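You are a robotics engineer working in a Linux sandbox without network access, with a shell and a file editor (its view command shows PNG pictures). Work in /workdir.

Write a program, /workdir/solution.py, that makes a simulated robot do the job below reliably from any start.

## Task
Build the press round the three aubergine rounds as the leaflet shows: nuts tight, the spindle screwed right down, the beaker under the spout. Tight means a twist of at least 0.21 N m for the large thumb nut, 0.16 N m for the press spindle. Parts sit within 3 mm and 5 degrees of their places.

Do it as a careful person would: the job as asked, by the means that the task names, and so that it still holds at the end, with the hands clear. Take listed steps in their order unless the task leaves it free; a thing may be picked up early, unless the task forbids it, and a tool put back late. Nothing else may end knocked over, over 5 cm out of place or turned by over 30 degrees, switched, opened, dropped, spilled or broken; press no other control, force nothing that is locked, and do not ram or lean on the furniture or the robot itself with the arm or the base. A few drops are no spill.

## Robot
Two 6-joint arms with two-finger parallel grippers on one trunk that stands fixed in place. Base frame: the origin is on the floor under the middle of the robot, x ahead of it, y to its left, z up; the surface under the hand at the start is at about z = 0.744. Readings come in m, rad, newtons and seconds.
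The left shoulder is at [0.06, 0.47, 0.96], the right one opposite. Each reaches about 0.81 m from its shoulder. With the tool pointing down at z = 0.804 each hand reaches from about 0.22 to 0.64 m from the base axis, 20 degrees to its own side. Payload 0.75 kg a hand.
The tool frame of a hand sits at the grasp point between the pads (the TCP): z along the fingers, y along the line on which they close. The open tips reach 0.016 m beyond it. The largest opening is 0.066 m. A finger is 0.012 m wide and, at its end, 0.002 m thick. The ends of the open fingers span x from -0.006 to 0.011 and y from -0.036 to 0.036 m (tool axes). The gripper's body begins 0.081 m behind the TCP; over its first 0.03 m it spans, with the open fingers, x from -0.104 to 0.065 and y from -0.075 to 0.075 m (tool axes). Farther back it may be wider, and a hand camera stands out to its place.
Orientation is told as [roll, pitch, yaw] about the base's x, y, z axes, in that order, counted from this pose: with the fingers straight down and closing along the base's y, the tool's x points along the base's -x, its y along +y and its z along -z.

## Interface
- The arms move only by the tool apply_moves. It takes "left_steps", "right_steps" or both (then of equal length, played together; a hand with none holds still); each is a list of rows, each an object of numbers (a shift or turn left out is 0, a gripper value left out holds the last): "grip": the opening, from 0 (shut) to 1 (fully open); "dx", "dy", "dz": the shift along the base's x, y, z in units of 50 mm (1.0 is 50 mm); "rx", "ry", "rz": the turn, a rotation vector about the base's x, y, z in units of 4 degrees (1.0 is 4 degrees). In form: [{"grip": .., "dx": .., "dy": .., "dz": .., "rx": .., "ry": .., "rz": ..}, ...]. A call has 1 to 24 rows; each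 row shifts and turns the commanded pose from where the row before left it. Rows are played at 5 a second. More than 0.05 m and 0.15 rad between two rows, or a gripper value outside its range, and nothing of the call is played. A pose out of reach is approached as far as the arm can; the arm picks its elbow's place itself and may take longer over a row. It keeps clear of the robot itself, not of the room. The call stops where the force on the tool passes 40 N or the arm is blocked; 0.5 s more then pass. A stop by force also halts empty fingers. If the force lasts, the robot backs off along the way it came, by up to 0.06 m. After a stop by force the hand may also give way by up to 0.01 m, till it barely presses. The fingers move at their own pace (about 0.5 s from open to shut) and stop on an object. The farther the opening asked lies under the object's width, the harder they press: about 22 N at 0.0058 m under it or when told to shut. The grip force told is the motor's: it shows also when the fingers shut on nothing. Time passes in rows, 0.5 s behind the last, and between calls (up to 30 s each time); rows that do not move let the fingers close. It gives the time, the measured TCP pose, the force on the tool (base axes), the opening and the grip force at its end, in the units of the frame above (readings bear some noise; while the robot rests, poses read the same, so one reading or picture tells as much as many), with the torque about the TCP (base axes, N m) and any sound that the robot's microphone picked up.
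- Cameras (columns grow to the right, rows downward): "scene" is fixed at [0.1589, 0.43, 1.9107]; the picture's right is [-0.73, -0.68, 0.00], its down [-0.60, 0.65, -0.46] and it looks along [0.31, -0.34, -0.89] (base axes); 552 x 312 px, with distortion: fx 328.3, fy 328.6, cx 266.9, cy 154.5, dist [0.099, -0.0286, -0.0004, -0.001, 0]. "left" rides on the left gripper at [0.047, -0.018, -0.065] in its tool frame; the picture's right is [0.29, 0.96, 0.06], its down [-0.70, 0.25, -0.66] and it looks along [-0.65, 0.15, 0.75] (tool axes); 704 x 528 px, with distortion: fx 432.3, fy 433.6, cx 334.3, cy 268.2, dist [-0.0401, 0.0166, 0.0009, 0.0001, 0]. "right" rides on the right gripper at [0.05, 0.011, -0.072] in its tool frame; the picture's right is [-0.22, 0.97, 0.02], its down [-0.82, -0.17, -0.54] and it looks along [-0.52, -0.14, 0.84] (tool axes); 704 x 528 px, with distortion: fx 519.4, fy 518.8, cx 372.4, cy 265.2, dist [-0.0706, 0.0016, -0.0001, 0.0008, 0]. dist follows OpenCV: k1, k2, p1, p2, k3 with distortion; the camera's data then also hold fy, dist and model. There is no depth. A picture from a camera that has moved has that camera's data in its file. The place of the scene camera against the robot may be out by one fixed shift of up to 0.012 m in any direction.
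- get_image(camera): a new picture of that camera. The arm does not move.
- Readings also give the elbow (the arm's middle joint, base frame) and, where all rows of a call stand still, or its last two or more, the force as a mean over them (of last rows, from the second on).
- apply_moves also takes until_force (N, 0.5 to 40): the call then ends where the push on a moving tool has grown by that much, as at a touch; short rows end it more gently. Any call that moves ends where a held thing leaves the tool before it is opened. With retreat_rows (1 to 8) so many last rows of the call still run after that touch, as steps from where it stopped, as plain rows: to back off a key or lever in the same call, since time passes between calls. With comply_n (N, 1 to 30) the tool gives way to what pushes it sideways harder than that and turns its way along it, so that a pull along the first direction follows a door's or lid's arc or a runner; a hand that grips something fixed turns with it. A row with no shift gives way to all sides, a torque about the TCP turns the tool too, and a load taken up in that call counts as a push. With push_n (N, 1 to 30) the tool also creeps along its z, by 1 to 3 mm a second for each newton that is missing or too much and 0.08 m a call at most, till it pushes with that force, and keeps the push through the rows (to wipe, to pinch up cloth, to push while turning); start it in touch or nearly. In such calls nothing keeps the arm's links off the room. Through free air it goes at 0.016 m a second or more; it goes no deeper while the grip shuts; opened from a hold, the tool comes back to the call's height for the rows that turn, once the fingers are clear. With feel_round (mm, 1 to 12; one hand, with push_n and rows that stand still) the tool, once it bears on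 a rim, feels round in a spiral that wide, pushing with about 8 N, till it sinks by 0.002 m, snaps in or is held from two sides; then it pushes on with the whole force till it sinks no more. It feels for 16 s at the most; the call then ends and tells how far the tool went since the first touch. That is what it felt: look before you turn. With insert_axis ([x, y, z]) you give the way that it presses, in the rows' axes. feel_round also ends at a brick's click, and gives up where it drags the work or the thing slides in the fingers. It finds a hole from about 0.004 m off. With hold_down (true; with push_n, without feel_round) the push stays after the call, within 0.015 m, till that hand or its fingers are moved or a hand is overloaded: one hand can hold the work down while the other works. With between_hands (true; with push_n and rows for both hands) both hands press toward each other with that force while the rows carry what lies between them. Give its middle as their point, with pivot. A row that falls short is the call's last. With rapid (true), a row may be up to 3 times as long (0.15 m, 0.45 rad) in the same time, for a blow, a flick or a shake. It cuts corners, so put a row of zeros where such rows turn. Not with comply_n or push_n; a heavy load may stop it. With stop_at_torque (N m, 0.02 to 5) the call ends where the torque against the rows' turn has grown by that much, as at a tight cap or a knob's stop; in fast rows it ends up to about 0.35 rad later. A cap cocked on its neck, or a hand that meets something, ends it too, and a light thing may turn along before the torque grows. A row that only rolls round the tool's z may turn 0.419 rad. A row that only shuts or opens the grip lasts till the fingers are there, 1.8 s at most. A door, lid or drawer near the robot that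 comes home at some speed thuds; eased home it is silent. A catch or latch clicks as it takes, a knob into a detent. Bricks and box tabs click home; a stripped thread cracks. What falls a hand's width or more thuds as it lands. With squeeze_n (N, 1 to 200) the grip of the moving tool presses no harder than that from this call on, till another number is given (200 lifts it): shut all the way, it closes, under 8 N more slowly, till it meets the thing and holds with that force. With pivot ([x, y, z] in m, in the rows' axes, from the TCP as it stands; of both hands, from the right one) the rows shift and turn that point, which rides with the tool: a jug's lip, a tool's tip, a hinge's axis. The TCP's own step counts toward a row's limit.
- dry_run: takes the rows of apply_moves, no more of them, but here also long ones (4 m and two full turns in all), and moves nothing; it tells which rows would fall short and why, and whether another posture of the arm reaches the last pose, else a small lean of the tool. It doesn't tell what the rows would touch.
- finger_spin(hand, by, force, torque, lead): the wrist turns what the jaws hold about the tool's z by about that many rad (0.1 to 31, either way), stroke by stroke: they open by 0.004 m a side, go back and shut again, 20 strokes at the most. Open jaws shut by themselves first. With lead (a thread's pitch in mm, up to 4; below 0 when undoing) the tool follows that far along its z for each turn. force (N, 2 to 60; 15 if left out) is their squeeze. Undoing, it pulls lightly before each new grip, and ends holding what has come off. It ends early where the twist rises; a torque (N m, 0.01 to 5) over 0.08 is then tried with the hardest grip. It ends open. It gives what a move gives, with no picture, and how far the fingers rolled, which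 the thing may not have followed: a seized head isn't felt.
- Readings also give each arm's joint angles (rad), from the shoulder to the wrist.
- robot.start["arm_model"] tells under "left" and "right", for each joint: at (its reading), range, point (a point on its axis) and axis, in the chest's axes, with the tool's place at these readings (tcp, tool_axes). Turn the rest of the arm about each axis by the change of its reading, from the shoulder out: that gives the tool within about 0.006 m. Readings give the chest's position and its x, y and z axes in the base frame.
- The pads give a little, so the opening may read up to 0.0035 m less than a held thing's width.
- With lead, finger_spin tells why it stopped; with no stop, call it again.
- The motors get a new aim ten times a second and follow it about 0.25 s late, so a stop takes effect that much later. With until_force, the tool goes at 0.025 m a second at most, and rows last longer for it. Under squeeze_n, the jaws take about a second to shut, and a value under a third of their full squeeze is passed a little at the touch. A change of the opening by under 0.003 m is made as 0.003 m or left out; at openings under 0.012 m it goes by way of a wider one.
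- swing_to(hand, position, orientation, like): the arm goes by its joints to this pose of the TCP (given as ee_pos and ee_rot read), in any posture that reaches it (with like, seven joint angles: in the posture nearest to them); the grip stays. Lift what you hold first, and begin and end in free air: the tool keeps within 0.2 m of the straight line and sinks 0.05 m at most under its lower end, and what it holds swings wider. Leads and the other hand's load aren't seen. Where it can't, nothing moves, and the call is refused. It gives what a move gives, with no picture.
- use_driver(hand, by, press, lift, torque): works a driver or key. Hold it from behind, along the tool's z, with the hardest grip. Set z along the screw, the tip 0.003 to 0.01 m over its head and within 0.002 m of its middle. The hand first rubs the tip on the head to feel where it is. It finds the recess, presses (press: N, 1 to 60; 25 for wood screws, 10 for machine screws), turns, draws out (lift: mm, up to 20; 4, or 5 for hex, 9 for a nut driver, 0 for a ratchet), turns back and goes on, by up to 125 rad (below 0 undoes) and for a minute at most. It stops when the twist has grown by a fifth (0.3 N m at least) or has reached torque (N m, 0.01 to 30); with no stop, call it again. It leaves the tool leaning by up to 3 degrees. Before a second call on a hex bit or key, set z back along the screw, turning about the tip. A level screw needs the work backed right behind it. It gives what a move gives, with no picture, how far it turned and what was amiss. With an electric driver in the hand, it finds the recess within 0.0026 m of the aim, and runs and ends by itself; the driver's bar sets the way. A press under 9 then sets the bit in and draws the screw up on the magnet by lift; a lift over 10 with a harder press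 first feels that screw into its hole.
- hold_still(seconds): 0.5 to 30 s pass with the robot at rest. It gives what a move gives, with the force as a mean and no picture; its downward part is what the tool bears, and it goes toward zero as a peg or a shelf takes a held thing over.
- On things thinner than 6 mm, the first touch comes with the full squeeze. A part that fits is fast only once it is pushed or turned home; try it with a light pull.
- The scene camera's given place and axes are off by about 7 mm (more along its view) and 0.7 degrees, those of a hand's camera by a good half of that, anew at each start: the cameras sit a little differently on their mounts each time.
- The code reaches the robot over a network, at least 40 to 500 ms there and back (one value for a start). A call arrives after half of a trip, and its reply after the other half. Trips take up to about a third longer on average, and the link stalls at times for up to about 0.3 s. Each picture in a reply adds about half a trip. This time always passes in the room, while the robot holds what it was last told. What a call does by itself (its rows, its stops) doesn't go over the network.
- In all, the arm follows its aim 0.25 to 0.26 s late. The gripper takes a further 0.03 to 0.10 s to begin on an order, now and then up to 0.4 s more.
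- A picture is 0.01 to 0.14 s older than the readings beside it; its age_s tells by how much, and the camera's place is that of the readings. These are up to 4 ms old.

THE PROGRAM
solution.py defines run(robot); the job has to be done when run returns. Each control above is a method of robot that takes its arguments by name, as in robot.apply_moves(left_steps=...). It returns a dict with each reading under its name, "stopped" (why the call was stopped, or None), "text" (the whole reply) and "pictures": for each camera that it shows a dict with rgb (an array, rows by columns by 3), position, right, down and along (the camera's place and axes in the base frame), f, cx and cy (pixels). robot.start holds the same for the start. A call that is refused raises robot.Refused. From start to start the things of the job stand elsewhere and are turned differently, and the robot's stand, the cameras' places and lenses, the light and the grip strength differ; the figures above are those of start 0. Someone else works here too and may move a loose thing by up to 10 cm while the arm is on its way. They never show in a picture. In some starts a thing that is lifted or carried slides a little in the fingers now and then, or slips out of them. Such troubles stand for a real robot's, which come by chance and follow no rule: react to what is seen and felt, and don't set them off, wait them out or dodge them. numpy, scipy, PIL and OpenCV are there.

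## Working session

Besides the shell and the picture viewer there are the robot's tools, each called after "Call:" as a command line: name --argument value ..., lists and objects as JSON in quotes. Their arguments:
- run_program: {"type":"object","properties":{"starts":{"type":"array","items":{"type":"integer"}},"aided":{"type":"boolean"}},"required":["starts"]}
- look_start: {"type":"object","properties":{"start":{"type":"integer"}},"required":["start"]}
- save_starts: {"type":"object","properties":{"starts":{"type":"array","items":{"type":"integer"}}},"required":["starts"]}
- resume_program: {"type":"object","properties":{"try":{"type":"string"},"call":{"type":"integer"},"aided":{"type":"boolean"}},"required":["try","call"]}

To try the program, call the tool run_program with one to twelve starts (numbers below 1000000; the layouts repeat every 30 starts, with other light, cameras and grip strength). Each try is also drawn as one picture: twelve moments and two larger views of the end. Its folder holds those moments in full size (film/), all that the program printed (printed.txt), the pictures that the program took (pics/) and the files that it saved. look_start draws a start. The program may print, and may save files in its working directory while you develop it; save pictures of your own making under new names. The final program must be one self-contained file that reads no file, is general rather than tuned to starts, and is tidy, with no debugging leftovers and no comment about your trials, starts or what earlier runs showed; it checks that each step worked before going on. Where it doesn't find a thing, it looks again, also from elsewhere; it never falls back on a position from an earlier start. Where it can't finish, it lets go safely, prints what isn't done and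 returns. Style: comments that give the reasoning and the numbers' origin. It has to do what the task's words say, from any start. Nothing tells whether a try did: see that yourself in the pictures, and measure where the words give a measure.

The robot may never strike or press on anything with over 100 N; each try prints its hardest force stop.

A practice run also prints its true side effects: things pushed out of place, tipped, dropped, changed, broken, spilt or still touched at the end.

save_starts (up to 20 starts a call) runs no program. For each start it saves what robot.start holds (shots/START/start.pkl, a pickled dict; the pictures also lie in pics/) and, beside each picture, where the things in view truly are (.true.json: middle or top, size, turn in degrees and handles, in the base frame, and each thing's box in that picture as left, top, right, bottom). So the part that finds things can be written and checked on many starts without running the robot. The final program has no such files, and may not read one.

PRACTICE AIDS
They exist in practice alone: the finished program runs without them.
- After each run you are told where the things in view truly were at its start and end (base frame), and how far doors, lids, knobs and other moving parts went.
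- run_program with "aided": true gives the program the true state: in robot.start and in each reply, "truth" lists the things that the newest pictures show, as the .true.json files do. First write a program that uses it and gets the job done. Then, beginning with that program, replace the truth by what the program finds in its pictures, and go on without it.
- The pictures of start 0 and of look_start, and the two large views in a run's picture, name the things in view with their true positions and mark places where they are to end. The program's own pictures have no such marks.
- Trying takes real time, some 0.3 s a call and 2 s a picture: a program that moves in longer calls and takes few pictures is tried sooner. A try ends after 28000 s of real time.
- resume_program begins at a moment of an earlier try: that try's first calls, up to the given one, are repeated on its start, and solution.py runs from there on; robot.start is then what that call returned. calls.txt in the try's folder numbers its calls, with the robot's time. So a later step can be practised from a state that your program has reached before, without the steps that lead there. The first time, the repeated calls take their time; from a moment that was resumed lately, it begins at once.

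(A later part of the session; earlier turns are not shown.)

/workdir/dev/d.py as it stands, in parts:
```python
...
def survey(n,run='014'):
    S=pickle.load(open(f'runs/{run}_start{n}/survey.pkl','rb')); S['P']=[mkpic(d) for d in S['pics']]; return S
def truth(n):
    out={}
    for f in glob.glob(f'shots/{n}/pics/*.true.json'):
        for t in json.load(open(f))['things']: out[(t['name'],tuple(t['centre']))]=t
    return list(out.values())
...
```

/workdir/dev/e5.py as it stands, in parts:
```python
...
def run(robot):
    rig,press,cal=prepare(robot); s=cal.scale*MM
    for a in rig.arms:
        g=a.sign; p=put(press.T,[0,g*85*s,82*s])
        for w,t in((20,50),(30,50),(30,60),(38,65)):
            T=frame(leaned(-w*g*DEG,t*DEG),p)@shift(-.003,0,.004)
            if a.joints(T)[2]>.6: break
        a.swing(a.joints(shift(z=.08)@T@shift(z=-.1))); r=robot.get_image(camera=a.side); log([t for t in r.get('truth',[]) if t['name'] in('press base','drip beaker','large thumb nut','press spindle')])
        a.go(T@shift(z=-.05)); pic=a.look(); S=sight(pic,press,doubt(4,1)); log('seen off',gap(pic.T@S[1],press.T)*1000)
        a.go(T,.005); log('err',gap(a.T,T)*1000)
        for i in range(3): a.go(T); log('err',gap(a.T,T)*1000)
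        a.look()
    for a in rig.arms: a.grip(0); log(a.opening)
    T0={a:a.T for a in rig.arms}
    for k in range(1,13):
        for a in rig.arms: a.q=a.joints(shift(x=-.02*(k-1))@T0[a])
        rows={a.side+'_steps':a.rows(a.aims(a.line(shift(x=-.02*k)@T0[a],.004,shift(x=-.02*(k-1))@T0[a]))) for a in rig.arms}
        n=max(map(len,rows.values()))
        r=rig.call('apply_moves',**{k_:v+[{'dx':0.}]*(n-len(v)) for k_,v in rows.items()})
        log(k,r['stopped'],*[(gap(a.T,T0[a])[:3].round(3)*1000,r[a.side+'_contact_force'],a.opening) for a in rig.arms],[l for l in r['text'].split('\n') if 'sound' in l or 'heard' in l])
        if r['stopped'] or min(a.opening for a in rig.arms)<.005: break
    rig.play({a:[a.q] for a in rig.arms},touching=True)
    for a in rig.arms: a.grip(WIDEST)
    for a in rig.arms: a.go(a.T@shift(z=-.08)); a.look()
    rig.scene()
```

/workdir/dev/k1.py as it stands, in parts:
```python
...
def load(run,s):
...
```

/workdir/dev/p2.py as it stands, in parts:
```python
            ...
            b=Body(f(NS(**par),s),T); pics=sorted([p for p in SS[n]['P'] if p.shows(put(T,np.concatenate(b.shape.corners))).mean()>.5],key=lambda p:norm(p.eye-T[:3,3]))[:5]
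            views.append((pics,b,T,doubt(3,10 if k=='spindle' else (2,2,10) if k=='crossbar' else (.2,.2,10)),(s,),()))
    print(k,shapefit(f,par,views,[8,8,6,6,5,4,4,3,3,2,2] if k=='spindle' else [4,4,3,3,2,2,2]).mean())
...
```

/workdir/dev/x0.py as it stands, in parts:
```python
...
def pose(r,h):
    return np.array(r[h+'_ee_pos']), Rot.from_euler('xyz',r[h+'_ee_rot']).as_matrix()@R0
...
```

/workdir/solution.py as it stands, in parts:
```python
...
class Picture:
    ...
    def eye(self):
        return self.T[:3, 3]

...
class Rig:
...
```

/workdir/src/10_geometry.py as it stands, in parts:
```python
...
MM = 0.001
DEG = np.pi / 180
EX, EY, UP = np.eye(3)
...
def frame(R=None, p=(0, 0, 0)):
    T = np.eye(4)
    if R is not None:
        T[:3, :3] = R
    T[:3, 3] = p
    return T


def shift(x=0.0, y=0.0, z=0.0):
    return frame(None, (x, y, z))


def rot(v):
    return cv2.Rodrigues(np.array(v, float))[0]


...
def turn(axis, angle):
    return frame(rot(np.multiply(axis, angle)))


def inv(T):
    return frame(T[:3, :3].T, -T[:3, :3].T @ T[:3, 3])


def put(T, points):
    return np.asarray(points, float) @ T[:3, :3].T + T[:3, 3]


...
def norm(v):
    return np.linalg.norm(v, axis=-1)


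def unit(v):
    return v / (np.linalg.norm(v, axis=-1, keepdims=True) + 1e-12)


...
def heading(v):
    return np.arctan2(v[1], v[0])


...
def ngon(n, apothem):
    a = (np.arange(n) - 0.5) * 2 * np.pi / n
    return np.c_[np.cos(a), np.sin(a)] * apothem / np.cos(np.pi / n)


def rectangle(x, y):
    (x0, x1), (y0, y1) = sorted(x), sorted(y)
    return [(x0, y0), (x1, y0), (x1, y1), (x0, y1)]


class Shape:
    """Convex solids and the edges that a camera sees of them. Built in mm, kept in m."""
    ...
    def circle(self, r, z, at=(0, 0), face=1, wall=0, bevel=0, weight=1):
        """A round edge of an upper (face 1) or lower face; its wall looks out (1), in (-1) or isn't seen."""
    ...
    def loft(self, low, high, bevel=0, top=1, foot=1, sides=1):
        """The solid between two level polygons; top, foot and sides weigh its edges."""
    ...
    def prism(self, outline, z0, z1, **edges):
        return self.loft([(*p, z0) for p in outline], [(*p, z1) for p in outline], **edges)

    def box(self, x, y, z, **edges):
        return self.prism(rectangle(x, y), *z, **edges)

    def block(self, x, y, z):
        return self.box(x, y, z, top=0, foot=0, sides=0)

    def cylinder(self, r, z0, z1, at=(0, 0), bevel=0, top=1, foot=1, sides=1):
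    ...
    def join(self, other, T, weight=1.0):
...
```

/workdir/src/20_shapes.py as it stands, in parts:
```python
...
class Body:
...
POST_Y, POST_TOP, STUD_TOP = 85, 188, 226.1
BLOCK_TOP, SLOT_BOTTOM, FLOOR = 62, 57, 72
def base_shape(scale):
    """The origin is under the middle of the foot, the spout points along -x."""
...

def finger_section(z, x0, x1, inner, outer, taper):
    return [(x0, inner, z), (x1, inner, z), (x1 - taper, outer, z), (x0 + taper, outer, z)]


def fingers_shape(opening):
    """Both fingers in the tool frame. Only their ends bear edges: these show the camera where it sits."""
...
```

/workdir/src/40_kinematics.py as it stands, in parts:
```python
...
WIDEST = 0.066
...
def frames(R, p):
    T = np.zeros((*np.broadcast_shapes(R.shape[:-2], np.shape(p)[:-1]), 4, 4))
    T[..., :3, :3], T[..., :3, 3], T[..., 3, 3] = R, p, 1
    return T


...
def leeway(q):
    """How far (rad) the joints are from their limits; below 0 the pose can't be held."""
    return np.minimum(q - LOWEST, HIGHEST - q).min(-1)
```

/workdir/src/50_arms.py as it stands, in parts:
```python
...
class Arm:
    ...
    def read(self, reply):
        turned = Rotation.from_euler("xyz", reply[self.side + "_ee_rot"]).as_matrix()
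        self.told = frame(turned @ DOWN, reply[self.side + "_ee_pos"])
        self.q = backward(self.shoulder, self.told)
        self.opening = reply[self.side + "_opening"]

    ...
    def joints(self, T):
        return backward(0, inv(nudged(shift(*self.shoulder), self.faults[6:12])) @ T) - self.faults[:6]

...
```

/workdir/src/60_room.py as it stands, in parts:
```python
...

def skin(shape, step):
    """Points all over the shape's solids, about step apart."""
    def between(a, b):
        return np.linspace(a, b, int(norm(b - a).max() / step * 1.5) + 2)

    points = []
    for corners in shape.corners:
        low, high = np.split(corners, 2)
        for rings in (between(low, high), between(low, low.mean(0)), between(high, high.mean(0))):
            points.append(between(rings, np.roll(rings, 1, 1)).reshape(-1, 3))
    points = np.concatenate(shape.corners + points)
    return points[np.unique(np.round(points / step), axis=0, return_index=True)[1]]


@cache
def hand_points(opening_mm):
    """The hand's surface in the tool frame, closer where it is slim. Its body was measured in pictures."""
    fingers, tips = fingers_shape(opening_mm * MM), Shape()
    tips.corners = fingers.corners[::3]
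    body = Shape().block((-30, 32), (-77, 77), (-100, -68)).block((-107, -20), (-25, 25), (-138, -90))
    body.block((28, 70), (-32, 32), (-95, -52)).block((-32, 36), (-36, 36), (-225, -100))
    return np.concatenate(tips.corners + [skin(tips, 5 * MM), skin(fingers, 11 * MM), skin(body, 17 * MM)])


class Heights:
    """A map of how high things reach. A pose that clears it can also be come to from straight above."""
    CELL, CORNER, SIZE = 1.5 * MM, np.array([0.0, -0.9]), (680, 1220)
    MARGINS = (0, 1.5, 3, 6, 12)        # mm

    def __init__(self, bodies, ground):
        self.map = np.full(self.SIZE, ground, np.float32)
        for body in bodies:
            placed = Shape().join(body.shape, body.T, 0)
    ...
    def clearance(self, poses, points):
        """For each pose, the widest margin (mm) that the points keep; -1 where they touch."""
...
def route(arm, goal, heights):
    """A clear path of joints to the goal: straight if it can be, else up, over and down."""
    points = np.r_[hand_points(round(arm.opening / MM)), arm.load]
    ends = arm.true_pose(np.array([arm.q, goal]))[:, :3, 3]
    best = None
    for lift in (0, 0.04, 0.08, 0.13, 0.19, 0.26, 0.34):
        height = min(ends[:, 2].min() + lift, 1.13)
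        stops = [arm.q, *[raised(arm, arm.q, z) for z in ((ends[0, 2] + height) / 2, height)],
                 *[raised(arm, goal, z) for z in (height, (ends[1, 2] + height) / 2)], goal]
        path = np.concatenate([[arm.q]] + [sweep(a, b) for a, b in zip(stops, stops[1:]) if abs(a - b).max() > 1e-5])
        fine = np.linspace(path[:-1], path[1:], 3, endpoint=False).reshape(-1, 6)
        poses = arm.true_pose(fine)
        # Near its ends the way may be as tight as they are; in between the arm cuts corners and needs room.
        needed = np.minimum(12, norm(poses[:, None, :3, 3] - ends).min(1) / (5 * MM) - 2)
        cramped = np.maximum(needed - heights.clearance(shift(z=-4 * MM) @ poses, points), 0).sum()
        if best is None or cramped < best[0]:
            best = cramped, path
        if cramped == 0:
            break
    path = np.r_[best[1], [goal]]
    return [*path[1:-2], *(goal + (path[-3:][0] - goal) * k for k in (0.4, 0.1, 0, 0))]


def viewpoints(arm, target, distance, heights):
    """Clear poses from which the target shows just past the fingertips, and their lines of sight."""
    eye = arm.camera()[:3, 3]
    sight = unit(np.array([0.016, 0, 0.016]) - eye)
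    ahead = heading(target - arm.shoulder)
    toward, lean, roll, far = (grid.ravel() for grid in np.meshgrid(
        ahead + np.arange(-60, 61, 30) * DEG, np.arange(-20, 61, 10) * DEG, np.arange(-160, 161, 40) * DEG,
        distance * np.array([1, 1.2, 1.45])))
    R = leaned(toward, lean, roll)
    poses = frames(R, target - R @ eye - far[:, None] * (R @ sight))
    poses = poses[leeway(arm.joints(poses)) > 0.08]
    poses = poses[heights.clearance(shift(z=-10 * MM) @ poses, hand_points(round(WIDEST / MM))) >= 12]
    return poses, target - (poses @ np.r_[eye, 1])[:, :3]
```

View /workdir/tmp/a.png

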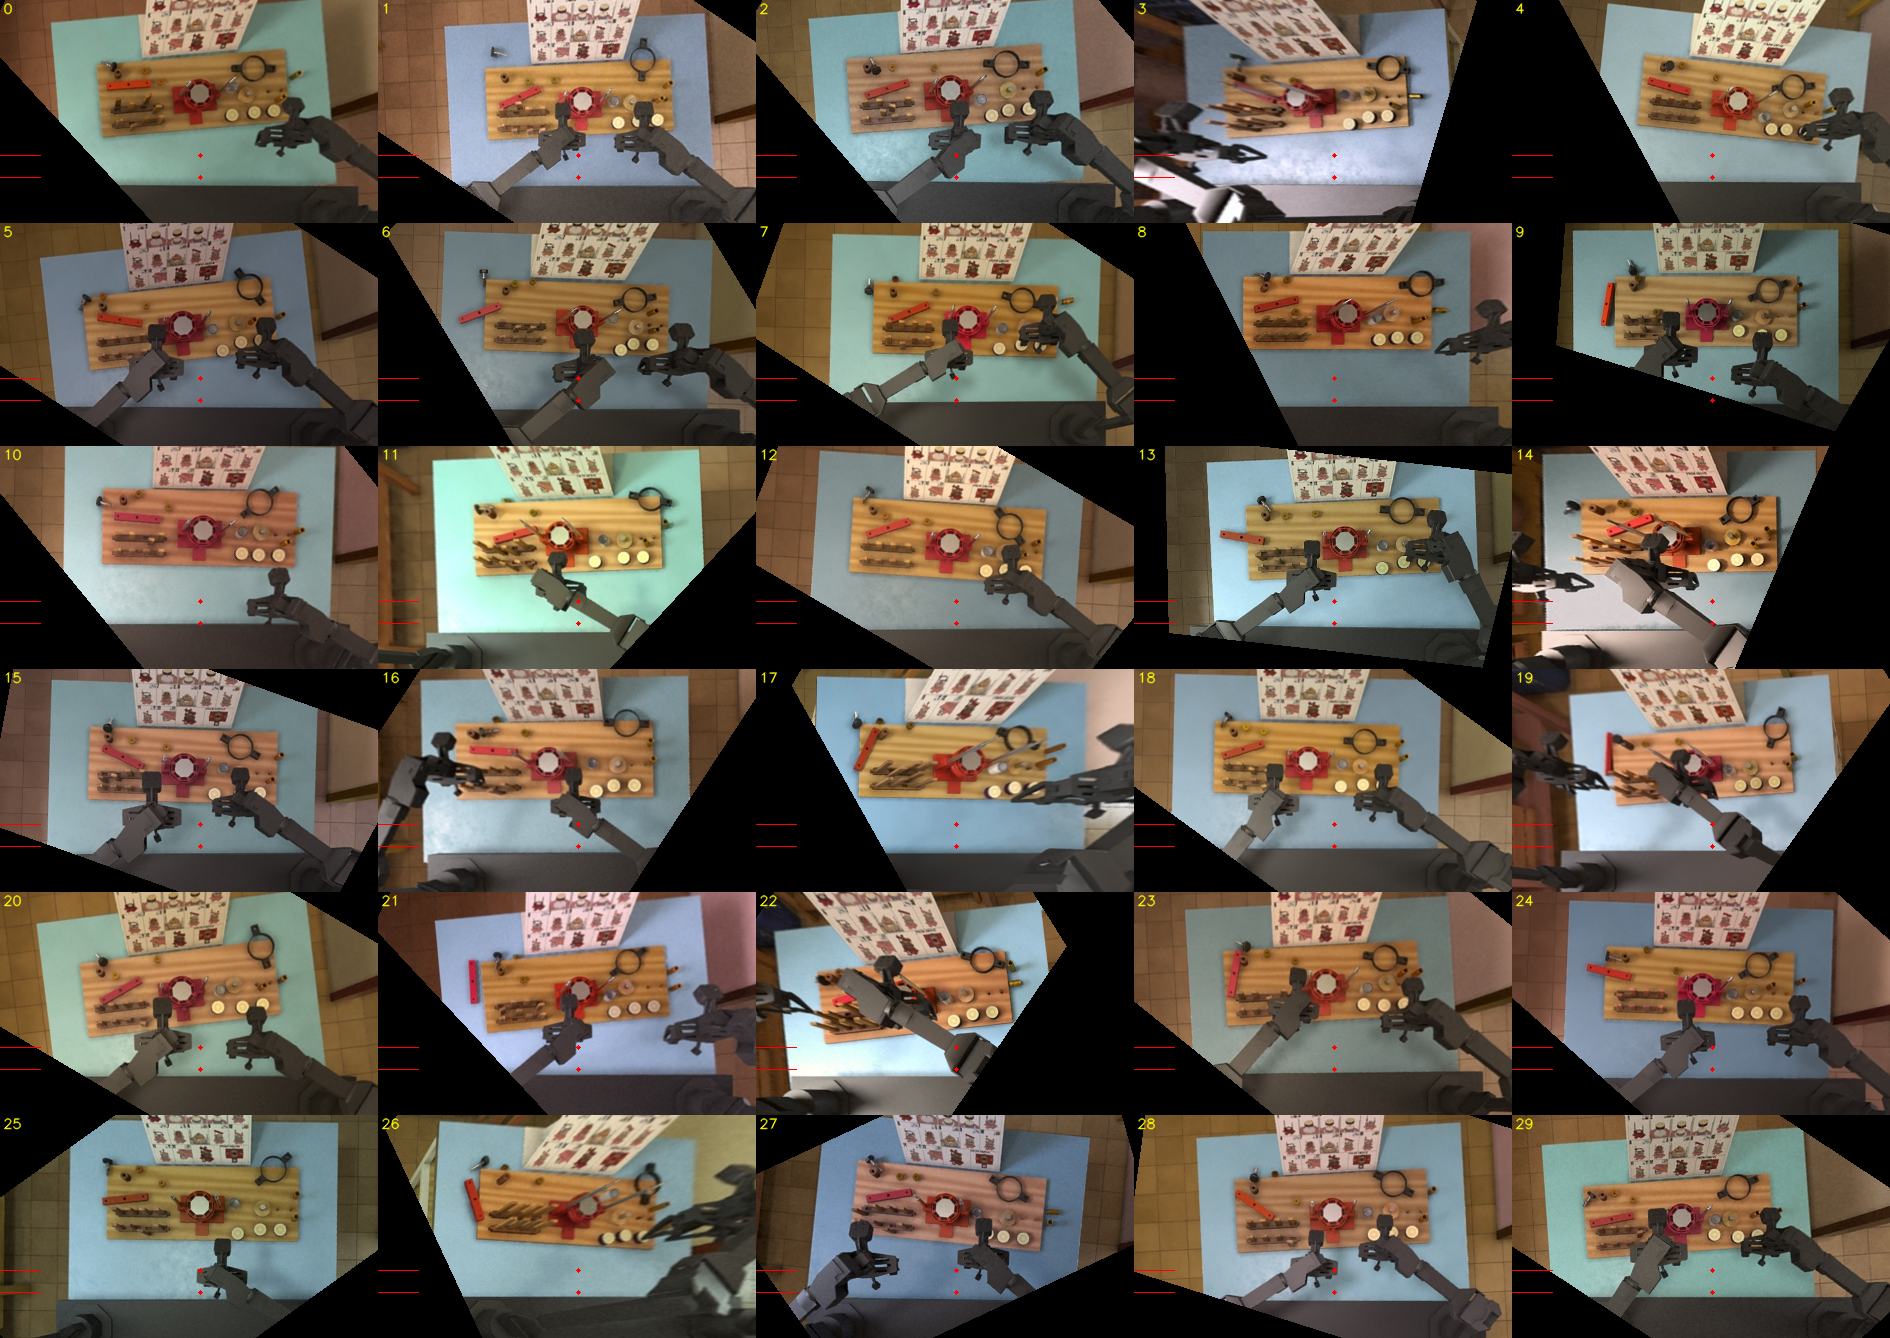

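```bash
cd /workdir && python - <<'E'
s=open('src/20_shapes.py').read()
s=s.replace('''def finger_section(''','''BOARD = 12


def board_shape(scale):
    """The board with its racks, pegs and stand, and the leaflet behind it. The origin is the press's place."""
    shape = Shape(scale, 5).box((-139.3, 199.7), (-439.2, 439.2), (-BOARD, 0), bevel=1.5, foot=0.3)
    for x in (-91.6, -23.5):
        for side in (1, -1):
            shape.box((x + side * 7.2, x + side * 14.7), (158.8, 380.1), (0, 16))
        shape.block((x - 7, x + 7), (146.6, 165), (0, 16)).block((x - 7, x + 7), (374, 392.3), (0, 16))
    for y in (-344.4, -404.4):
        shape.cylinder(7.1, 0, 13.6, (5.2, y))
    shape.cylinder(16.7, 0, 38.6, (140.7, 344.6)).circle(6.7, 38.6, (140.7, 344.6))
    low, high = ([(*p, z) for p in rectangle(x, (-218, 218))] for x, z in (((215, 400), -BOARD), ((325, 400), 305)))
    return shape.loft(low, high, top=0, foot=0, sides=0)


def hoop_shape(scale):
    shape = Shape(scale)
    outer, inner = ngon(20, 58.4), ngon(20, 54.7)
    for k in range(20):
        shape.prism([inner[k - 1], outer[k - 1], outer[k], inner[k]], 0, 14, top=0, foot=0, sides=0)
    for z, face in ((13.8, 1), (0.2, -1)):
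        shape.circle(58.7, z, face=face, wall=1).circle(54.7, z, face=face, wall=-1)
        shape.circle(8.7, z, (0, POST_Y), face).circle(8.7, z, (0, -POST_Y), face)
    return shape.box((-14.9, 14.9), (56, 99.8), (0.2, 13.8)).box((-14.9, 14.9), (-56, -99.8), (0.2, 13.8))


def crossbar_shape(scale):
    shape = Shape(scale).box((-15.9, 15.9), (-103, 103), (0.1, 15.9))
    for (z, face), (y, r) in itertools.product(((15.9, 1), (0.1, -1)), ((0, 6.6), (POST_Y, 4.5), (-POST_Y, 4.5))):
        shape.circle(r, z, (0, y), face)
    return shape


def spindle_shape(scale):
    shape = Shape(scale, 1.5).cylinder(5.6, 0, 36, bevel=1, top=0).cylinder(9.6, 36, 40)
    return shape.cylinder(6, 40, 59.5, top=0.5, foot=0.5).prism(ngon(8, 20.2), 59.5, 73, bevel=0.7)


def finger_section(''')
s+='''

@cache
def hand_shape(opening_mm):
    """The fingers, their rail, the bracket, the camera and the wrist."""
    shape = fingers_shape(opening_mm * MM)
    shape.block((-30, 32), (-77, 77), (-100, -68)).block((-107, -20), (-25, 25), (-138, -90))
    return shape.block((28, 70), (-32, 32), (-95, -52)).block((-32, 36), (-36, 36), (-225, -100))
'''
open('src/20_shapes.py','w').write(s)
s=open('src/60_room.py').read()
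a=s.index('@cache\ndef hand_points'); b=s.index('class Heights')
s=s[:a]+'''@cache
def hand_points(opening_mm):
    """Points on the fingertips and on the rest of the hand, in the tool frame; closer where it is slim."""
    solids = hand_shape(opening_mm).corners
    tips, fingers, body = solids[0:6:3], solids[1:3] + solids[4:6], solids[6:]
    return np.concatenate([*tips, skin(tips, 5 * MM)]), np.r_[skin(fingers, 11 * MM), skin(body, 17 * MM)]


'''+s[b:]
s=s.replace('''def skin(shape, step):
    """Points all over the shape's solids, about step apart."""''','''def skin(solids, step):
    """Points all over the solids, which are given by their corners, about step apart."""''').replace("for corners in shape.corners:\n        low","for corners in solids:\n        low").replace("np.concatenate(shape.corners + points)","np.concatenate(solids + points)")
s=s.replace("np.r_[hand_points(round(arm.opening / MM)), arm.load]","np.concatenate([*hand_points(round(arm.opening / MM)), arm.load])")
s=s.replace("poses, hand_points(round(WIDEST / MM))) >= 12]","poses, np.concatenate(hand_points(66))[::2]) >= 12]")
open('src/60_room.py','w').write(s)
s=open('src/10_geometry.py').read()
s+='''
    def holds(self, points):
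        """Which of the points lie inside this shape."""
        return np.any([(points @ planes[:, :3].T < planes[:, 3]).all(-1) for planes in self.solids], 0)
'''
open('src/10_geometry.py','w').write(s)
E
cat > src/62_kinds.py <<'E'
# ---------------------------------------------------------------- the parts and the leaflet's steps

PAD = np.array([3.7, 0, 11.8]) * MM     # where the fingers bear, in the tool frame: 4 mm behind their ends
ROUND = 24                              # a round part is tried at so many turns


class Grasp:
    def __init__(self, tool, width, cost):
        self.tool, self.width, self.cost = tool, width, cost

    def opening(self, spare):
        """An opening in whole mm that leaves so many mm on each side."""
        return min(round(self.width / MM + 2 * spare), 66)


class Kind:
    """A kind of part. Its origin is the middle of its underside as it sits in the press.

    spins, flips: it looks the same after one so-manyth of a turn about z, and upside down.
    tilts: degrees about x and y by which it may also lie on the table.
    pinches: for each a point, the line of closing, the width there, and how much it is to be shunned.
    places: x, y, z and turn in the press. It comes in at the height `clear`, goes down `aside` off its place,
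    meets a close fit at the height `entry`, and may be let go `drop` above its place.
    """

    def __init__(self, name, shape, side, spins, flips, tilts, pinches, places, clear,
                 entry=None, aside=0, drop=0, squeeze=200, twist=None):
        self.name, self.shape, self.side, self.spins, self.pinches = name, shape, side, spins, pinches
        self.squeeze, self.twist = squeeze, twist
        self.points = skin(shape.corners, 7 * MM)
        corners = np.concatenate(shape.corners)
        self.middle = UP * corners[:, 2].max() / 2
        self.radius = norm(corners - self.middle).max()
        ways_up = [np.eye(4), shift(*2 * self.middle) @ turn(EX, np.pi)][:1 + flips]
        self.likes = np.array([turn(UP, 2 * np.pi * k / spins) @ up for up in ways_up for k in range(spins)])
        self.rests = []
        for tilt in [(0, 0), *tilts]:
            T = turn([*tilt, 0], DEG) @ shift(*-self.middle)
            self.rests.append(shift(z=-put(T, corners)[:, 2].min()) @ T)
        self.places = [shift(*np.multiply(place[:3], shape.mm)) @ turn(UP, place[3] * DEG) for place in places]
        self.clear, self.aside, self.drop = clear * shape.mm, aside * shape.mm, drop * shape.mm
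        self.entry = entry and entry * shape.mm

    def period(self, rest):
        """After what turn about the vertical it looks the same, lying that way."""
        if abs(rest[2, 2]) > 0.99:
            return 2 * np.pi / self.spins if self.spins < 8 else 0
        return np.pi if len(self.likes) > self.spins else 2 * np.pi

    @cached_property
    def grasps(self):
        """Each pinch from every angle, with the camera to either side, that keeps the hand off the part."""
        grasps = []
        for point, axis, width, cost in self.pinches:
            ahead = -UP if axis[2] == 0 else EX
            for angle, side in itertools.product(np.arange(-105, 106, 7.5) * DEG, (1, -1)):
                y, z = side * axis, rot(axis * angle) @ ahead
                R = np.c_[np.cross(y, z), y, z]
                grasp = Grasp(frame(R, np.multiply(point, self.shape.mm) - R @ PAD), width * self.shape.mm, cost)
                if not self.shape.holds(put(grasp.tool, np.concatenate(hand_points(grasp.opening(3))))).any():
                    grasps.append(grasp)
        return grasps

    def misfit(self, T, goal):
        """By how many m and rad the part at T misses the goal."""
        turns = inv(goal) @ T @ self.likes
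        cosine = turns[:, 2, 2] if self.spins >= 8 else (np.trace(turns, axis1=1, axis2=2) - 2) / 2
        return norm(put(T, self.middle) - put(goal, self.middle)), np.arccos(min(cosine.max(), 1))


def leaflet(scale):
    """The kinds of part in the leaflet's order."""
    def posts(z):
        return [(0, POST_Y, z, 0), (0, -POST_Y, z, 0)]

    def outward(degrees):
        return rot(UP * degrees * DEG)[:, 0]

    sleeve_top, stack_top, bar_top = BLOCK_TOP + 50, FLOOR + 3 * 18, POST_TOP + 16
    on_side = [(90, 0)]
    return [
        # Aubergine dents from 7 N on.
        Kind("aubergine round", Shape(scale).cylinder(28.7, 0, 18, bevel=1.5, top=0.3).circle(27.5, 18),
             "right", ROUND, True, on_side, [((0, 0, 9.5), EY, 58, 0), ((0, 0, 9), UP, 18, 3)],
             [(0, 0, FLOOR + 18 * k, 0) for k in range(3)], clear=stack_top, squeeze=4),
        Kind("sleeve", Shape(scale, 1.5).cylinder(12.7, 0, 50).circle(8.8, 50).circle(8.8, 0, face=-1),
             "right", ROUND, True, on_side, [((0, 0, 37), EY, 26, 0), ((0, 0, 25), EY, 26, 1), ((0, 0, 25), UP, 50, 2)],
             posts(BLOCK_TOP), clear=STUD_TOP + 10, entry=POST_TOP, drop=4),
        Kind("hoop", hoop_shape(scale), "right", 2, True, [],
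             [(56.7 * outward(a) + z * UP, outward(a), 4, z / 4 - 1) for a in range(-60, 61, 15) for z in (6, 8.5)]
             + [((0, 72, 8), EX, 30, 4)],
             [(0, 0, sleeve_top, 0)], clear=STUD_TOP + 18, entry=POST_TOP, drop=4),
        Kind("stave", Shape(scale, 2).box((-5.9, 5.9), (-12.8, 12.8), (0, 100), bevel=0.7),
             "left", 2, True, [(90, 0), (0, 90)],
             [((0, 0, 88), EX, 12, 0), ((0, 0, 90), EY, 26, 0.3), ((0, 0, 62), EX, 12, 2), ((0, 0, 62), EY, 26, 2)],
             [(*46 * outward(a)[:2], SLOT_BOTTOM, a) for a in (45, 0, 90, 135, -45, 180, -90, -135)],
             clear=SLOT_BOTTOM + 112, entry=FLOOR, aside=-3, drop=6),
        Kind("pressing plate", Shape(scale, 2).cylinder(36.9, 0, 10, bevel=0.7).cylinder(11.4, 10, 40, bevel=0.7, foot=0.5),
             "right", ROUND, False, [(130, 0), (180, 0)], [((0, 0, 31), EY, 23, 0), ((-27, 0, 5), UP, 10, 2)],
             [(0, 0, stack_top, 0)], clear=SLOT_BOTTOM + 112),
        Kind("crossbar", crossbar_shape(scale), "left", 2, True, [(0, 90)],
             [((0, y, 8.5), EX, 32, y / 9) for y in (0, 12, 25, 45)] + [((0, 0, 8), UP, 16, 2)],
             [(0, 0, POST_TOP, 0)], clear=STUD_TOP + 18, entry=STUD_TOP, drop=2),
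        Kind("thumb nut", Shape(scale, 1.5).prism(ngon(12, 15.5), 0, 16, sides=0.2).circle(4, 16).circle(4, 0, face=-1),
             "left", 12, True, on_side, [((0, 0, 9), EY, 31, 0), ((0, 0, 8), UP, 16, 2)],
             posts(bar_top), clear=STUD_TOP + 10, entry=STUD_TOP, twist=0.21),
        Kind("spindle", spindle_shape(scale), "left", 8, False, [(86, 0), (76, 0), (64, 0), (180, 0)],
             [((0, 0, 65), EY, 40.4, 0), ((0, 0, 49), EY, 12, 2), ((0, 0, 24), EY, 11, 4)],
             [(0, 0, bar_top - 36, 0)], clear=STUD_TOP + 5, entry=bar_top, twist=0.16),
        Kind("beaker", Shape(scale, 2).cylinder(22, 0, 38, bevel=1).circle(19, 38),
             "right", ROUND, False, [(90, 0), (180, 0)], [((0, 0, 25), EY, 44, 0)],
             [(-90, 0, 4, 0)], clear=25, aside=-18, squeeze=10),
    ]


class Part(Body):
    def __init__(self, kind, T):
        super().__init__(kind.shape, T)
        self.kind = kind
        self.place = None

    @property
    def middle(self):
        return put(self.T, self.kind.middle)
E
cat > src/65_planning.py <<'E'
# ---------------------------------------------------------------- choosing grips

# What it costs when the fingertips, or the rest of the hand, keep only so many mm from other things.
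CRAMP = ((-1, 0, 1.5, 3, 6, 12), (99, 3, 0.8, 0.3, 0, 0), (99, 12, 6, 2.5, 0.8, 0))
HOPELESS = 60
REGRIP = 5


def strain(arm, poses, opening, heights, rise):
    """What speaks against each tool pose, if the hand also has to reach so much higher."""
    q = arm.joints(poses)
    room = np.minimum(leeway(q), leeway(arm.joints(shift(z=rise) @ poses)))
    lean = np.arccos(np.clip(-poses[..., 2, 2], -1, 1))
    cost = 3 * np.clip(1 - room / 0.25, 0, 1) ** 2 + 0.7 * lean ** 2 + 0.2 * q[..., 3] ** 2 + 0.03 * q[..., 5] ** 2
    # Closing askew, one finger comes first and shoves the part.
    cost += 4 * abs(poses[..., 2, 1]) + 99 * (room < 0) + 99 * (lean > 92 * DEG)
    for points, prices in zip(hand_points(opening), CRAMP[1:]):
        worth = cost < HOPELESS
        cost[worth] += np.interp(heights.clearance(poses[worth], points), CRAMP[0], prices)
    return cost


def grip_costs(arm, kind, T, heights, spare, rise, slants=(0,)):
    """For each of the kind's grasps on a part at T: the least cost, and that tool pose.

    A part at the edge of reach can be taken at a slant; it then tips into the grip as the fingers close.
    """
    poses = T @ kind.likes @ np.array([grasp.tool for grasp in kind.grasps])[:, None]
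    pads, hinges = poses[..., :3, :] @ np.r_[PAD, 1], unit(np.cross(poses[..., :3, 1], UP))
    options, costs = [], []
    for slant in slants:
        R = Rotation.from_rotvec(hinges.reshape(-1, 3) * slant * DEG).as_matrix().reshape(*hinges.shape, 3)
        R = R @ poses[..., :3, :3]
        options.append(frames(R, pads - R @ PAD + UP * abs(slant) * 0.1 * MM))
        costs.append(np.full(poses.shape[:2], abs(slant) / 4))
    options, costs = np.concatenate(options, 1), np.concatenate(costs, 1)
    openings = np.array([grasp.opening(spare) for grasp in kind.grasps])
    for opening in set(openings):
        costs[openings == opening] += strain(arm, options[openings == opening], opening, heights, rise)
    best = np.arange(len(costs)), costs.argmin(1)
    return costs[best], options[best]


class Leg:
    """One carry: the arm takes the part by a grasp at a tool pose, and brings it to its goal or to a spot."""

    def __init__(self, cost, arm, grasp, pose, spot):
        self.cost, self.arm, self.grasp, self.pose, self.spot = cost, arm, grasp, pose, spot


def first_leg(arms, part, goal, rise, heights, spots):
    """The beginning of the cheapest way to the goal, setting the part down on up to two of the spots."""
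    kind = part.kind
    own = np.array([grasp.cost for grasp in kind.grasps])
    taking, poses = map(np.array, zip(*[
        grip_costs(arm, kind, part.T, heights, 5, 0.025, (0, 8, -8, 16, -16, 24, -24)) for arm in arms]))
    onward = np.array([grip_costs(arm, kind, goal, heights, 2.5, rise)[0] for arm in arms])
    # An unsteady grasp matters more where the part has to be fitted.
    onward += own
    via = np.full(onward.shape, -1)
    if (taking + own + onward).min() > (taking + own).min() + (own + onward).min() + REGRIP + 1 and len(spots):
        there = np.array([[grip_costs(arm, kind, T, heights, 5, 0.025)[0] for arm in arms] for T in spots])
        for _ in range(2):
            through = there + (there + own + onward).min((1, 2), keepdims=True) + REGRIP
            via = np.where(through.min(0) < onward, through.argmin(0), via)
            onward = np.minimum(onward, through.min(0))
    total = taking + own + onward
    best = np.unravel_index(total.argmin(), total.shape)
    return Leg(total[best], arms[best[0]], kind.grasps[best[1]], poses[best], None if via[best] < 0 else spots[via[best]])
E
cat > dev/q1.py <<'E'
exec(open('dev/d.py').read())
from types import SimpleNamespace as NS
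pull=float(sys.argv[1])
for n in map(int,sys.argv[2:]):
    S=pickle.load(open(f'runs/014_start{n}/survey.pkl','rb')); F=pickle.load(open(f'tmp/found{n}.pkl','rb')); s=S['scale']
    rig=Rig(NS(start=pickle.load(open(f'shots/{n}/start.pkl','rb'))))
    K=leaflet(s); board=Body(board_shape(s),S['press']); press=Body(base_shape(s),S['press']@shift(-pull*s)); ground=board.T[2,3]-BOARD*s*MM
    parts=[Part(k,T) for k in K for T in F[k.name.split()[-1]]]; print('start',n,press.T[:2,3])
    for k in K:
        out=[]; t=time.time()
        spots=[shift(x,y,ground)@turn(UP,a)@r for x,y in((.27,.12),(.27,-.12),(.3,.25),(.3,-.25)) for r in k.rests[:3] for a in np.arange(0,k.period(r)-.01 if k.period(r) else 1e-3,np.pi/4)]
        for pl,p in zip(k.places,[p for p in parts if p.kind is k]):
            H=Heights([board,press]+[o for o in parts if o is not p],ground)
            g=press.T@shift(z=k.drop)@pl
            L=first_leg(rig.arms,p,g,k.clear-pl[2,3]-k.drop,H,spots); p.T=press.T@pl
            out.append(f"{L.arm.side[0]}{L.cost:.1f}{'*' if L.spot is not None else ''}({np.degrees(np.arccos(-L.pose[2,2])):.0f},w{L.grasp.width/MM:.0f})")
        print(' ',k.name[-6:],*out,f'{time.time()-t:.0f}s',end=';')
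    print()
E
(python dev/q1.py .09 0 3 6 9 > tmp/o1 & python dev/q1.py .09 10 13 14 22 > tmp/o2; wait; cat tmp/o1 tmp/o2)
```

```text
start 0 [0.4724 0.036 ]
   round r4.7(37,w55) r5.8(30,w55) r4.7(37,w55) 0s;  sleeve r4.7(60,w24) r1.7(37,w24) 1s;  hoop r14.6*(23,w4) 1s;  stave l2.6(15,w11) l10.1(30,w11) l3.2(38,w24) l2.8(37,w24) l100.2(30,w24) l1.3(15,w11) l2.4(45,w11) l1.5(23,w11) 1s;   plate r1.5(30,w22) 0s;  ossbar l7.2(22,w30) 0s;  mb nut l4.6(23,w29) l10.6*(23,w29) 1s;  pindle l1.8(32,w38) 0s;  beaker r0.5(30,w41) 0s;
start 3 [0.4544 0.0858]
   round r6.8(45,w54) r8.1(45,w54) r8.6(46,w54) 3s;  sleeve r6.9*(0,w24) r1.7(37,w24) 2s;  hoop r13.7*(38,w4) 1s;  stave l0.9(7,w11) l1.6(22,w11) l3.0(45,w11) l0.2(8,w11) l4.7(22,w24) l0.1(0,w11) l2.0(45,w11) l0.1(8,w11) 1s;   plate r1.6(38,w22) 0s;  ossbar l3.2(8,w30) 0s;  mb nut l3.5(15,w29) l4.4(23,w29) 0s;  pindle l10.3*(3,w10) 1s;  beaker r0.5(30,w41) 0s;
start 6 [0.4661 0.0323]
   round r6.4(30,w54) r5.0(38,w54) r4.8(38,w54) 0s;  sleeve r6.8*(8,w24) r1.8(37,w24) 2s;  hoop r13.8*(8,w4) 1s;  stave l3.1(15,w11) l7.8(38,w11) l4.2(15,w24) l5.7*(0,w11) l5.6(30,w24) l1.3(15,w11) l2.1(45,w11) l1.4(23,w11) 1s;   plate r1.5(30,w21) 0s;  ossbar l0.7(28,w30) 0s;  mb nut l100.9(38,w29) l102.6(45,w29) 0s;  pindle l102.7(40,w37) 0s;  beaker r0.5(30,w41) 0s;
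start 9 [0.4727 0.0261]
   round r4.7(37,w54) r5.5(30,w54) r4.7(38,w54) 0s;  sleeve r5.8(60,w24) r1.7(37,w24) 1s;  hoop r11.5(24,w4) 1s;  stave l9.4*(0,w11) l10.9(38,w24) l2.1(45,w11) l4.2(23,w24) l101.1(30,w24) l1.7(23,w24) l2.1(45,w11) l1.5(23,w11) 1s;   plate r1.4(30,w21) 0s;  ossbar l9.2*(8,w30) 0s;  mb nut l11.9(30,w29) l8.1*(0,w29) 1s;  pindle l1.8(17,w38) 0s;  beaker r0.6(30,w41) 0s;
start 10 [0.4846 0.0137]
   round r5.6(30,w57) r4.0(23,w57) r4.0(23,w57) 0s;  sleeve r5.2(67,w25) r1.7(37,w25) 1s;  hoop r14.6*(31,w4) 1s;  stave l9.6*(22,w12) l101.5(53,w12) l4.0(30,w12) l3.9(30,w25) l101.0(37,w25) l2.0(30,w25) l4.2(53,w12) l1.6(30,w12) 1s;   plate r1.5(30,w22) 0s;  ossbar l19.2*(15,w31) 0s;  mb nut l101.6(45,w30) l102.0(45,w30) 0s;  pindle l8.1(39,w39) 0s;  beaker r0.6(30,w43) 0s;
start 13 [ 0.4507 -0.0325]
   round r1.9(7,w57) r1.9(7,w57) r0.6(8,w57) 0s;  sleeve r2.1(45,w25) r1.8(37,w25) 1s;  hoop r6.1(24,w4) 0s;  stave l6.9*(1,w12) l6.7*(0,w12) l3.2(45,w25) l2.6(37,w25) l11.6*(0,w12) l2.1(22,w12) l7.4*(15,w12) l3.8(30,w12) 2s;   plate r0.1(15,w23) 0s;  ossbar l1.0(32,w31) 0s;  mb nut l4.8(23,w30) l9.7(45,w30) 0s;  pindle l2.9(16,w40) 0s;  beaker r0.7(30,w43) 0s;
start 14 [0.4764 0.106 ]
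   round r7.4*(15,w56) l6.2(45,w56) r7.0*(23,w56) 2s;  sleeve r6.8*(0,w25) r1.6(37,w25) 2s;  hoop r17.1*(24,w4) 1s;  stave l1.0(15,w12) l1.8(23,w12) l1.8(53,w12) l0.1(0,w12) l7.0(38,w25) l0.1(0,w12) l3.1(30,w12) l0.2(7,w12) 1s;   plate r2.6(45,w22) 0s;  ossbar l3.4(15,w31) 0s;  mb nut l100.7(38,w30) l100.3(30,w30) 0s;  pindle l14.1*(33,w12) 1s;  beaker r0.9(38,w42) 0s;
start 22 [0.4309 0.1551]
   round l4.0(7,w55) l5.4(37,w55) r8.3*(0,w55) 1s;  sleeve r8.7*(7,w25) r1.5(38,w25) 1s;  hoop r15.1*(38,w4) 1s;  stave l0.9(0,w11) l0.4(0,w11) l2.4(0,w25) l1.0(0,w11) l0.3(0,w11) l0.1(0,w11) l1.5(8,w25) l0.1(0,w11) 1s;   plate l4.8(45,w22) 0s;  ossbar l0.9(0,w30) 0s;  mb nut l3.8(15,w30) l2.1(8,w30) 0s;  pindle l2.4(18,w38) 0s;  beaker r1.4(38,w42) 0s;
```

```bash
cd /workdir && cat >> dev/d.py <<'E'
def layout(n):
    T=truth(n); s=max([t['size'] for t in T if 'hoop' in t['name']][0])/.2
    r=sorted([t for t in T if 'round' in t['name']],key=lambda t:t['centre'][1])[0]
    R=turn(UP,(r['yaw']+90)*DEG); B=shift(*r['centre'][:2],r['foot_top_z'][0])@R@shift(.089*s,.357*s)
    return s,B,T
E
cat > dev/q2.py <<'E'
exec(open('dev/d.py').read())
from types import SimpleNamespace as NS
if len(sys.argv)==1:
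    print('; '.join(f"{n}:{layout(n)[1][0,3]:.3f},{layout(n)[1][1,3]:.3f},{heading(layout(n)[1][:3,0])/DEG:.0f}" for n in range(30))); sys.exit()
pull=float(sys.argv[1])
for n in map(int,sys.argv[2:]):
    s,B,_=layout(n); rig=Rig(NS(start=pickle.load(open(f'shots/{n}/start.pkl','rb'))))
    K=leaflet(s); board=Body(board_shape(s),B); press=Body(base_shape(s),B@shift(-pull*s)); ground=board.T[2,3]-BOARD*s*MM; parts=[]; print('start',n,press.T[:2,3])
    for k in K:
        for pl in k.places:
            H=Heights([board,press]+parts,ground); g=press.T@shift(z=k.drop)@pl; rise=k.clear-pl[2,3]-k.drop; o=[]
            for a in rig.arms:
                c,P=grip_costs(a,k,g,H,2.5,rise); c=c+2*np.array([x.cost for x in k.grasps]); i=c.argmin(); T=P[i]; G=k.grasps[i]
                o.append('-'.ljust(44) if c[i]>60 else f"{c[i]:4.1f} lean{np.degrees(np.arccos(-T[2,2])):3.0f} az{heading(T[:3,2])/DEG:4.0f} w{G.width/MM:2.0f} room{min(leeway(a.joints(T)),leeway(a.joints(shift(z=rise)@T))):.2f} {[float(H.clearance(T[None],p)[0]) for p in hand_points(G.opening(2.5))]}".ljust(44))
            if k.name[-3:] in('und','oop','ave','bar'): print(' ',k.name[-5:],*o)
            parts.append(Part(k,press.T@pl))
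E
python dev/q2.py; python dev/q2.py .09 10
```

```text
0:0.556,0.042,5; 1:0.537,-0.005,3; 2:0.559,0.070,5; 3:0.541,0.092,4; 4:0.518,-0.085,-6; 5:0.521,0.083,7; 6:0.550,0.027,-2; 7:0.526,-0.033,-2; 8:0.562,-0.002,0; 9:0.556,0.027,1; 10:0.568,0.013,-1; 11:0.586,0.047,2; 12:0.538,0.035,-4; 13:0.538,-0.031,3; 14:0.556,0.116,1; 15:0.536,0.061,-2; 16:0.556,0.110,0; 17:0.542,0.037,-1; 18:0.545,0.124,-1; 19:0.553,0.062,4; 20:0.529,0.106,7; 21:0.530,0.019,5; 22:0.506,0.171,7; 23:0.546,0.039,3; 24:0.557,0.068,-2; 25:0.573,0.005,-1; 26:0.555,0.038,-3; 27:0.563,0.045,-5; 28:0.551,0.037,3; 29:0.513,0.148,4
start 10 [0.4801 0.014 ]
  round  1.2 lean 38 az  -1 w57 room0.36 [1.5, 12.0]  1.2 lean 38 az  -1 w57 room0.24 [1.5, 12.0]
  round  1.2 lean 38 az  -1 w57 room0.38 [1.5, 12.0]  1.2 lean 38 az  -1 w57 room0.26 [1.5, 12.0]
  round  1.2 lean 30 az  -1 w57 room0.38 [1.5, 12.0]  1.2 lean 38 az  -1 w57 room0.28 [1.5, 12.0]
  hoop  1.1 lean 23 az -61 w 4 room0.26 [12.0, 12.0]  1.3 lean 38 az  44 w 4 room0.35 [6.0, 12.0]
  stave 13.5 lean 23 az -46 w12 room0.08 [12.0, 0.0]  3.5 lean 45 az  44 w25 room0.28 [12.0, 3.0]
  stave -                                            -                                           
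  stave  0.9 lean 52 az  -1 w12 room0.43 [6.0, 12.0]  1.8 lean 68 az  -1 w12 room0.16 [12.0, 12.0]
  stave  2.1 lean 38 az -46 w25 room0.22 [3.0, 6.0]   0.3 lean 38 az  44 w12 room0.41 [12.0, 12.0]
  stave -                                            -                                           
  stave  1.2 lean 30 az  -1 w25 room0.31 [3.0, 12.0]  1.4 lean 38 az  -1 w25 room0.23 [3.0, 12.0]
  stave  3.4 lean 52 az  -1 w12 room0.26 [6.0, 3.0]   1.4 lean 45 az  -1 w12 room0.43 [6.0, 6.0] 
  stave  1.3 lean 30 az -46 w12 room0.40 [3.0, 6.0]   2.0 lean 38 az  44 w25 room0.27 [3.0, 6.0] 
  ssbar  0.5 lean 38 az -91 w31 room0.39 [12.0, 12.0]  0.5 lean 38 az  89 w31 room0.24 [12.0, 12.0]
```

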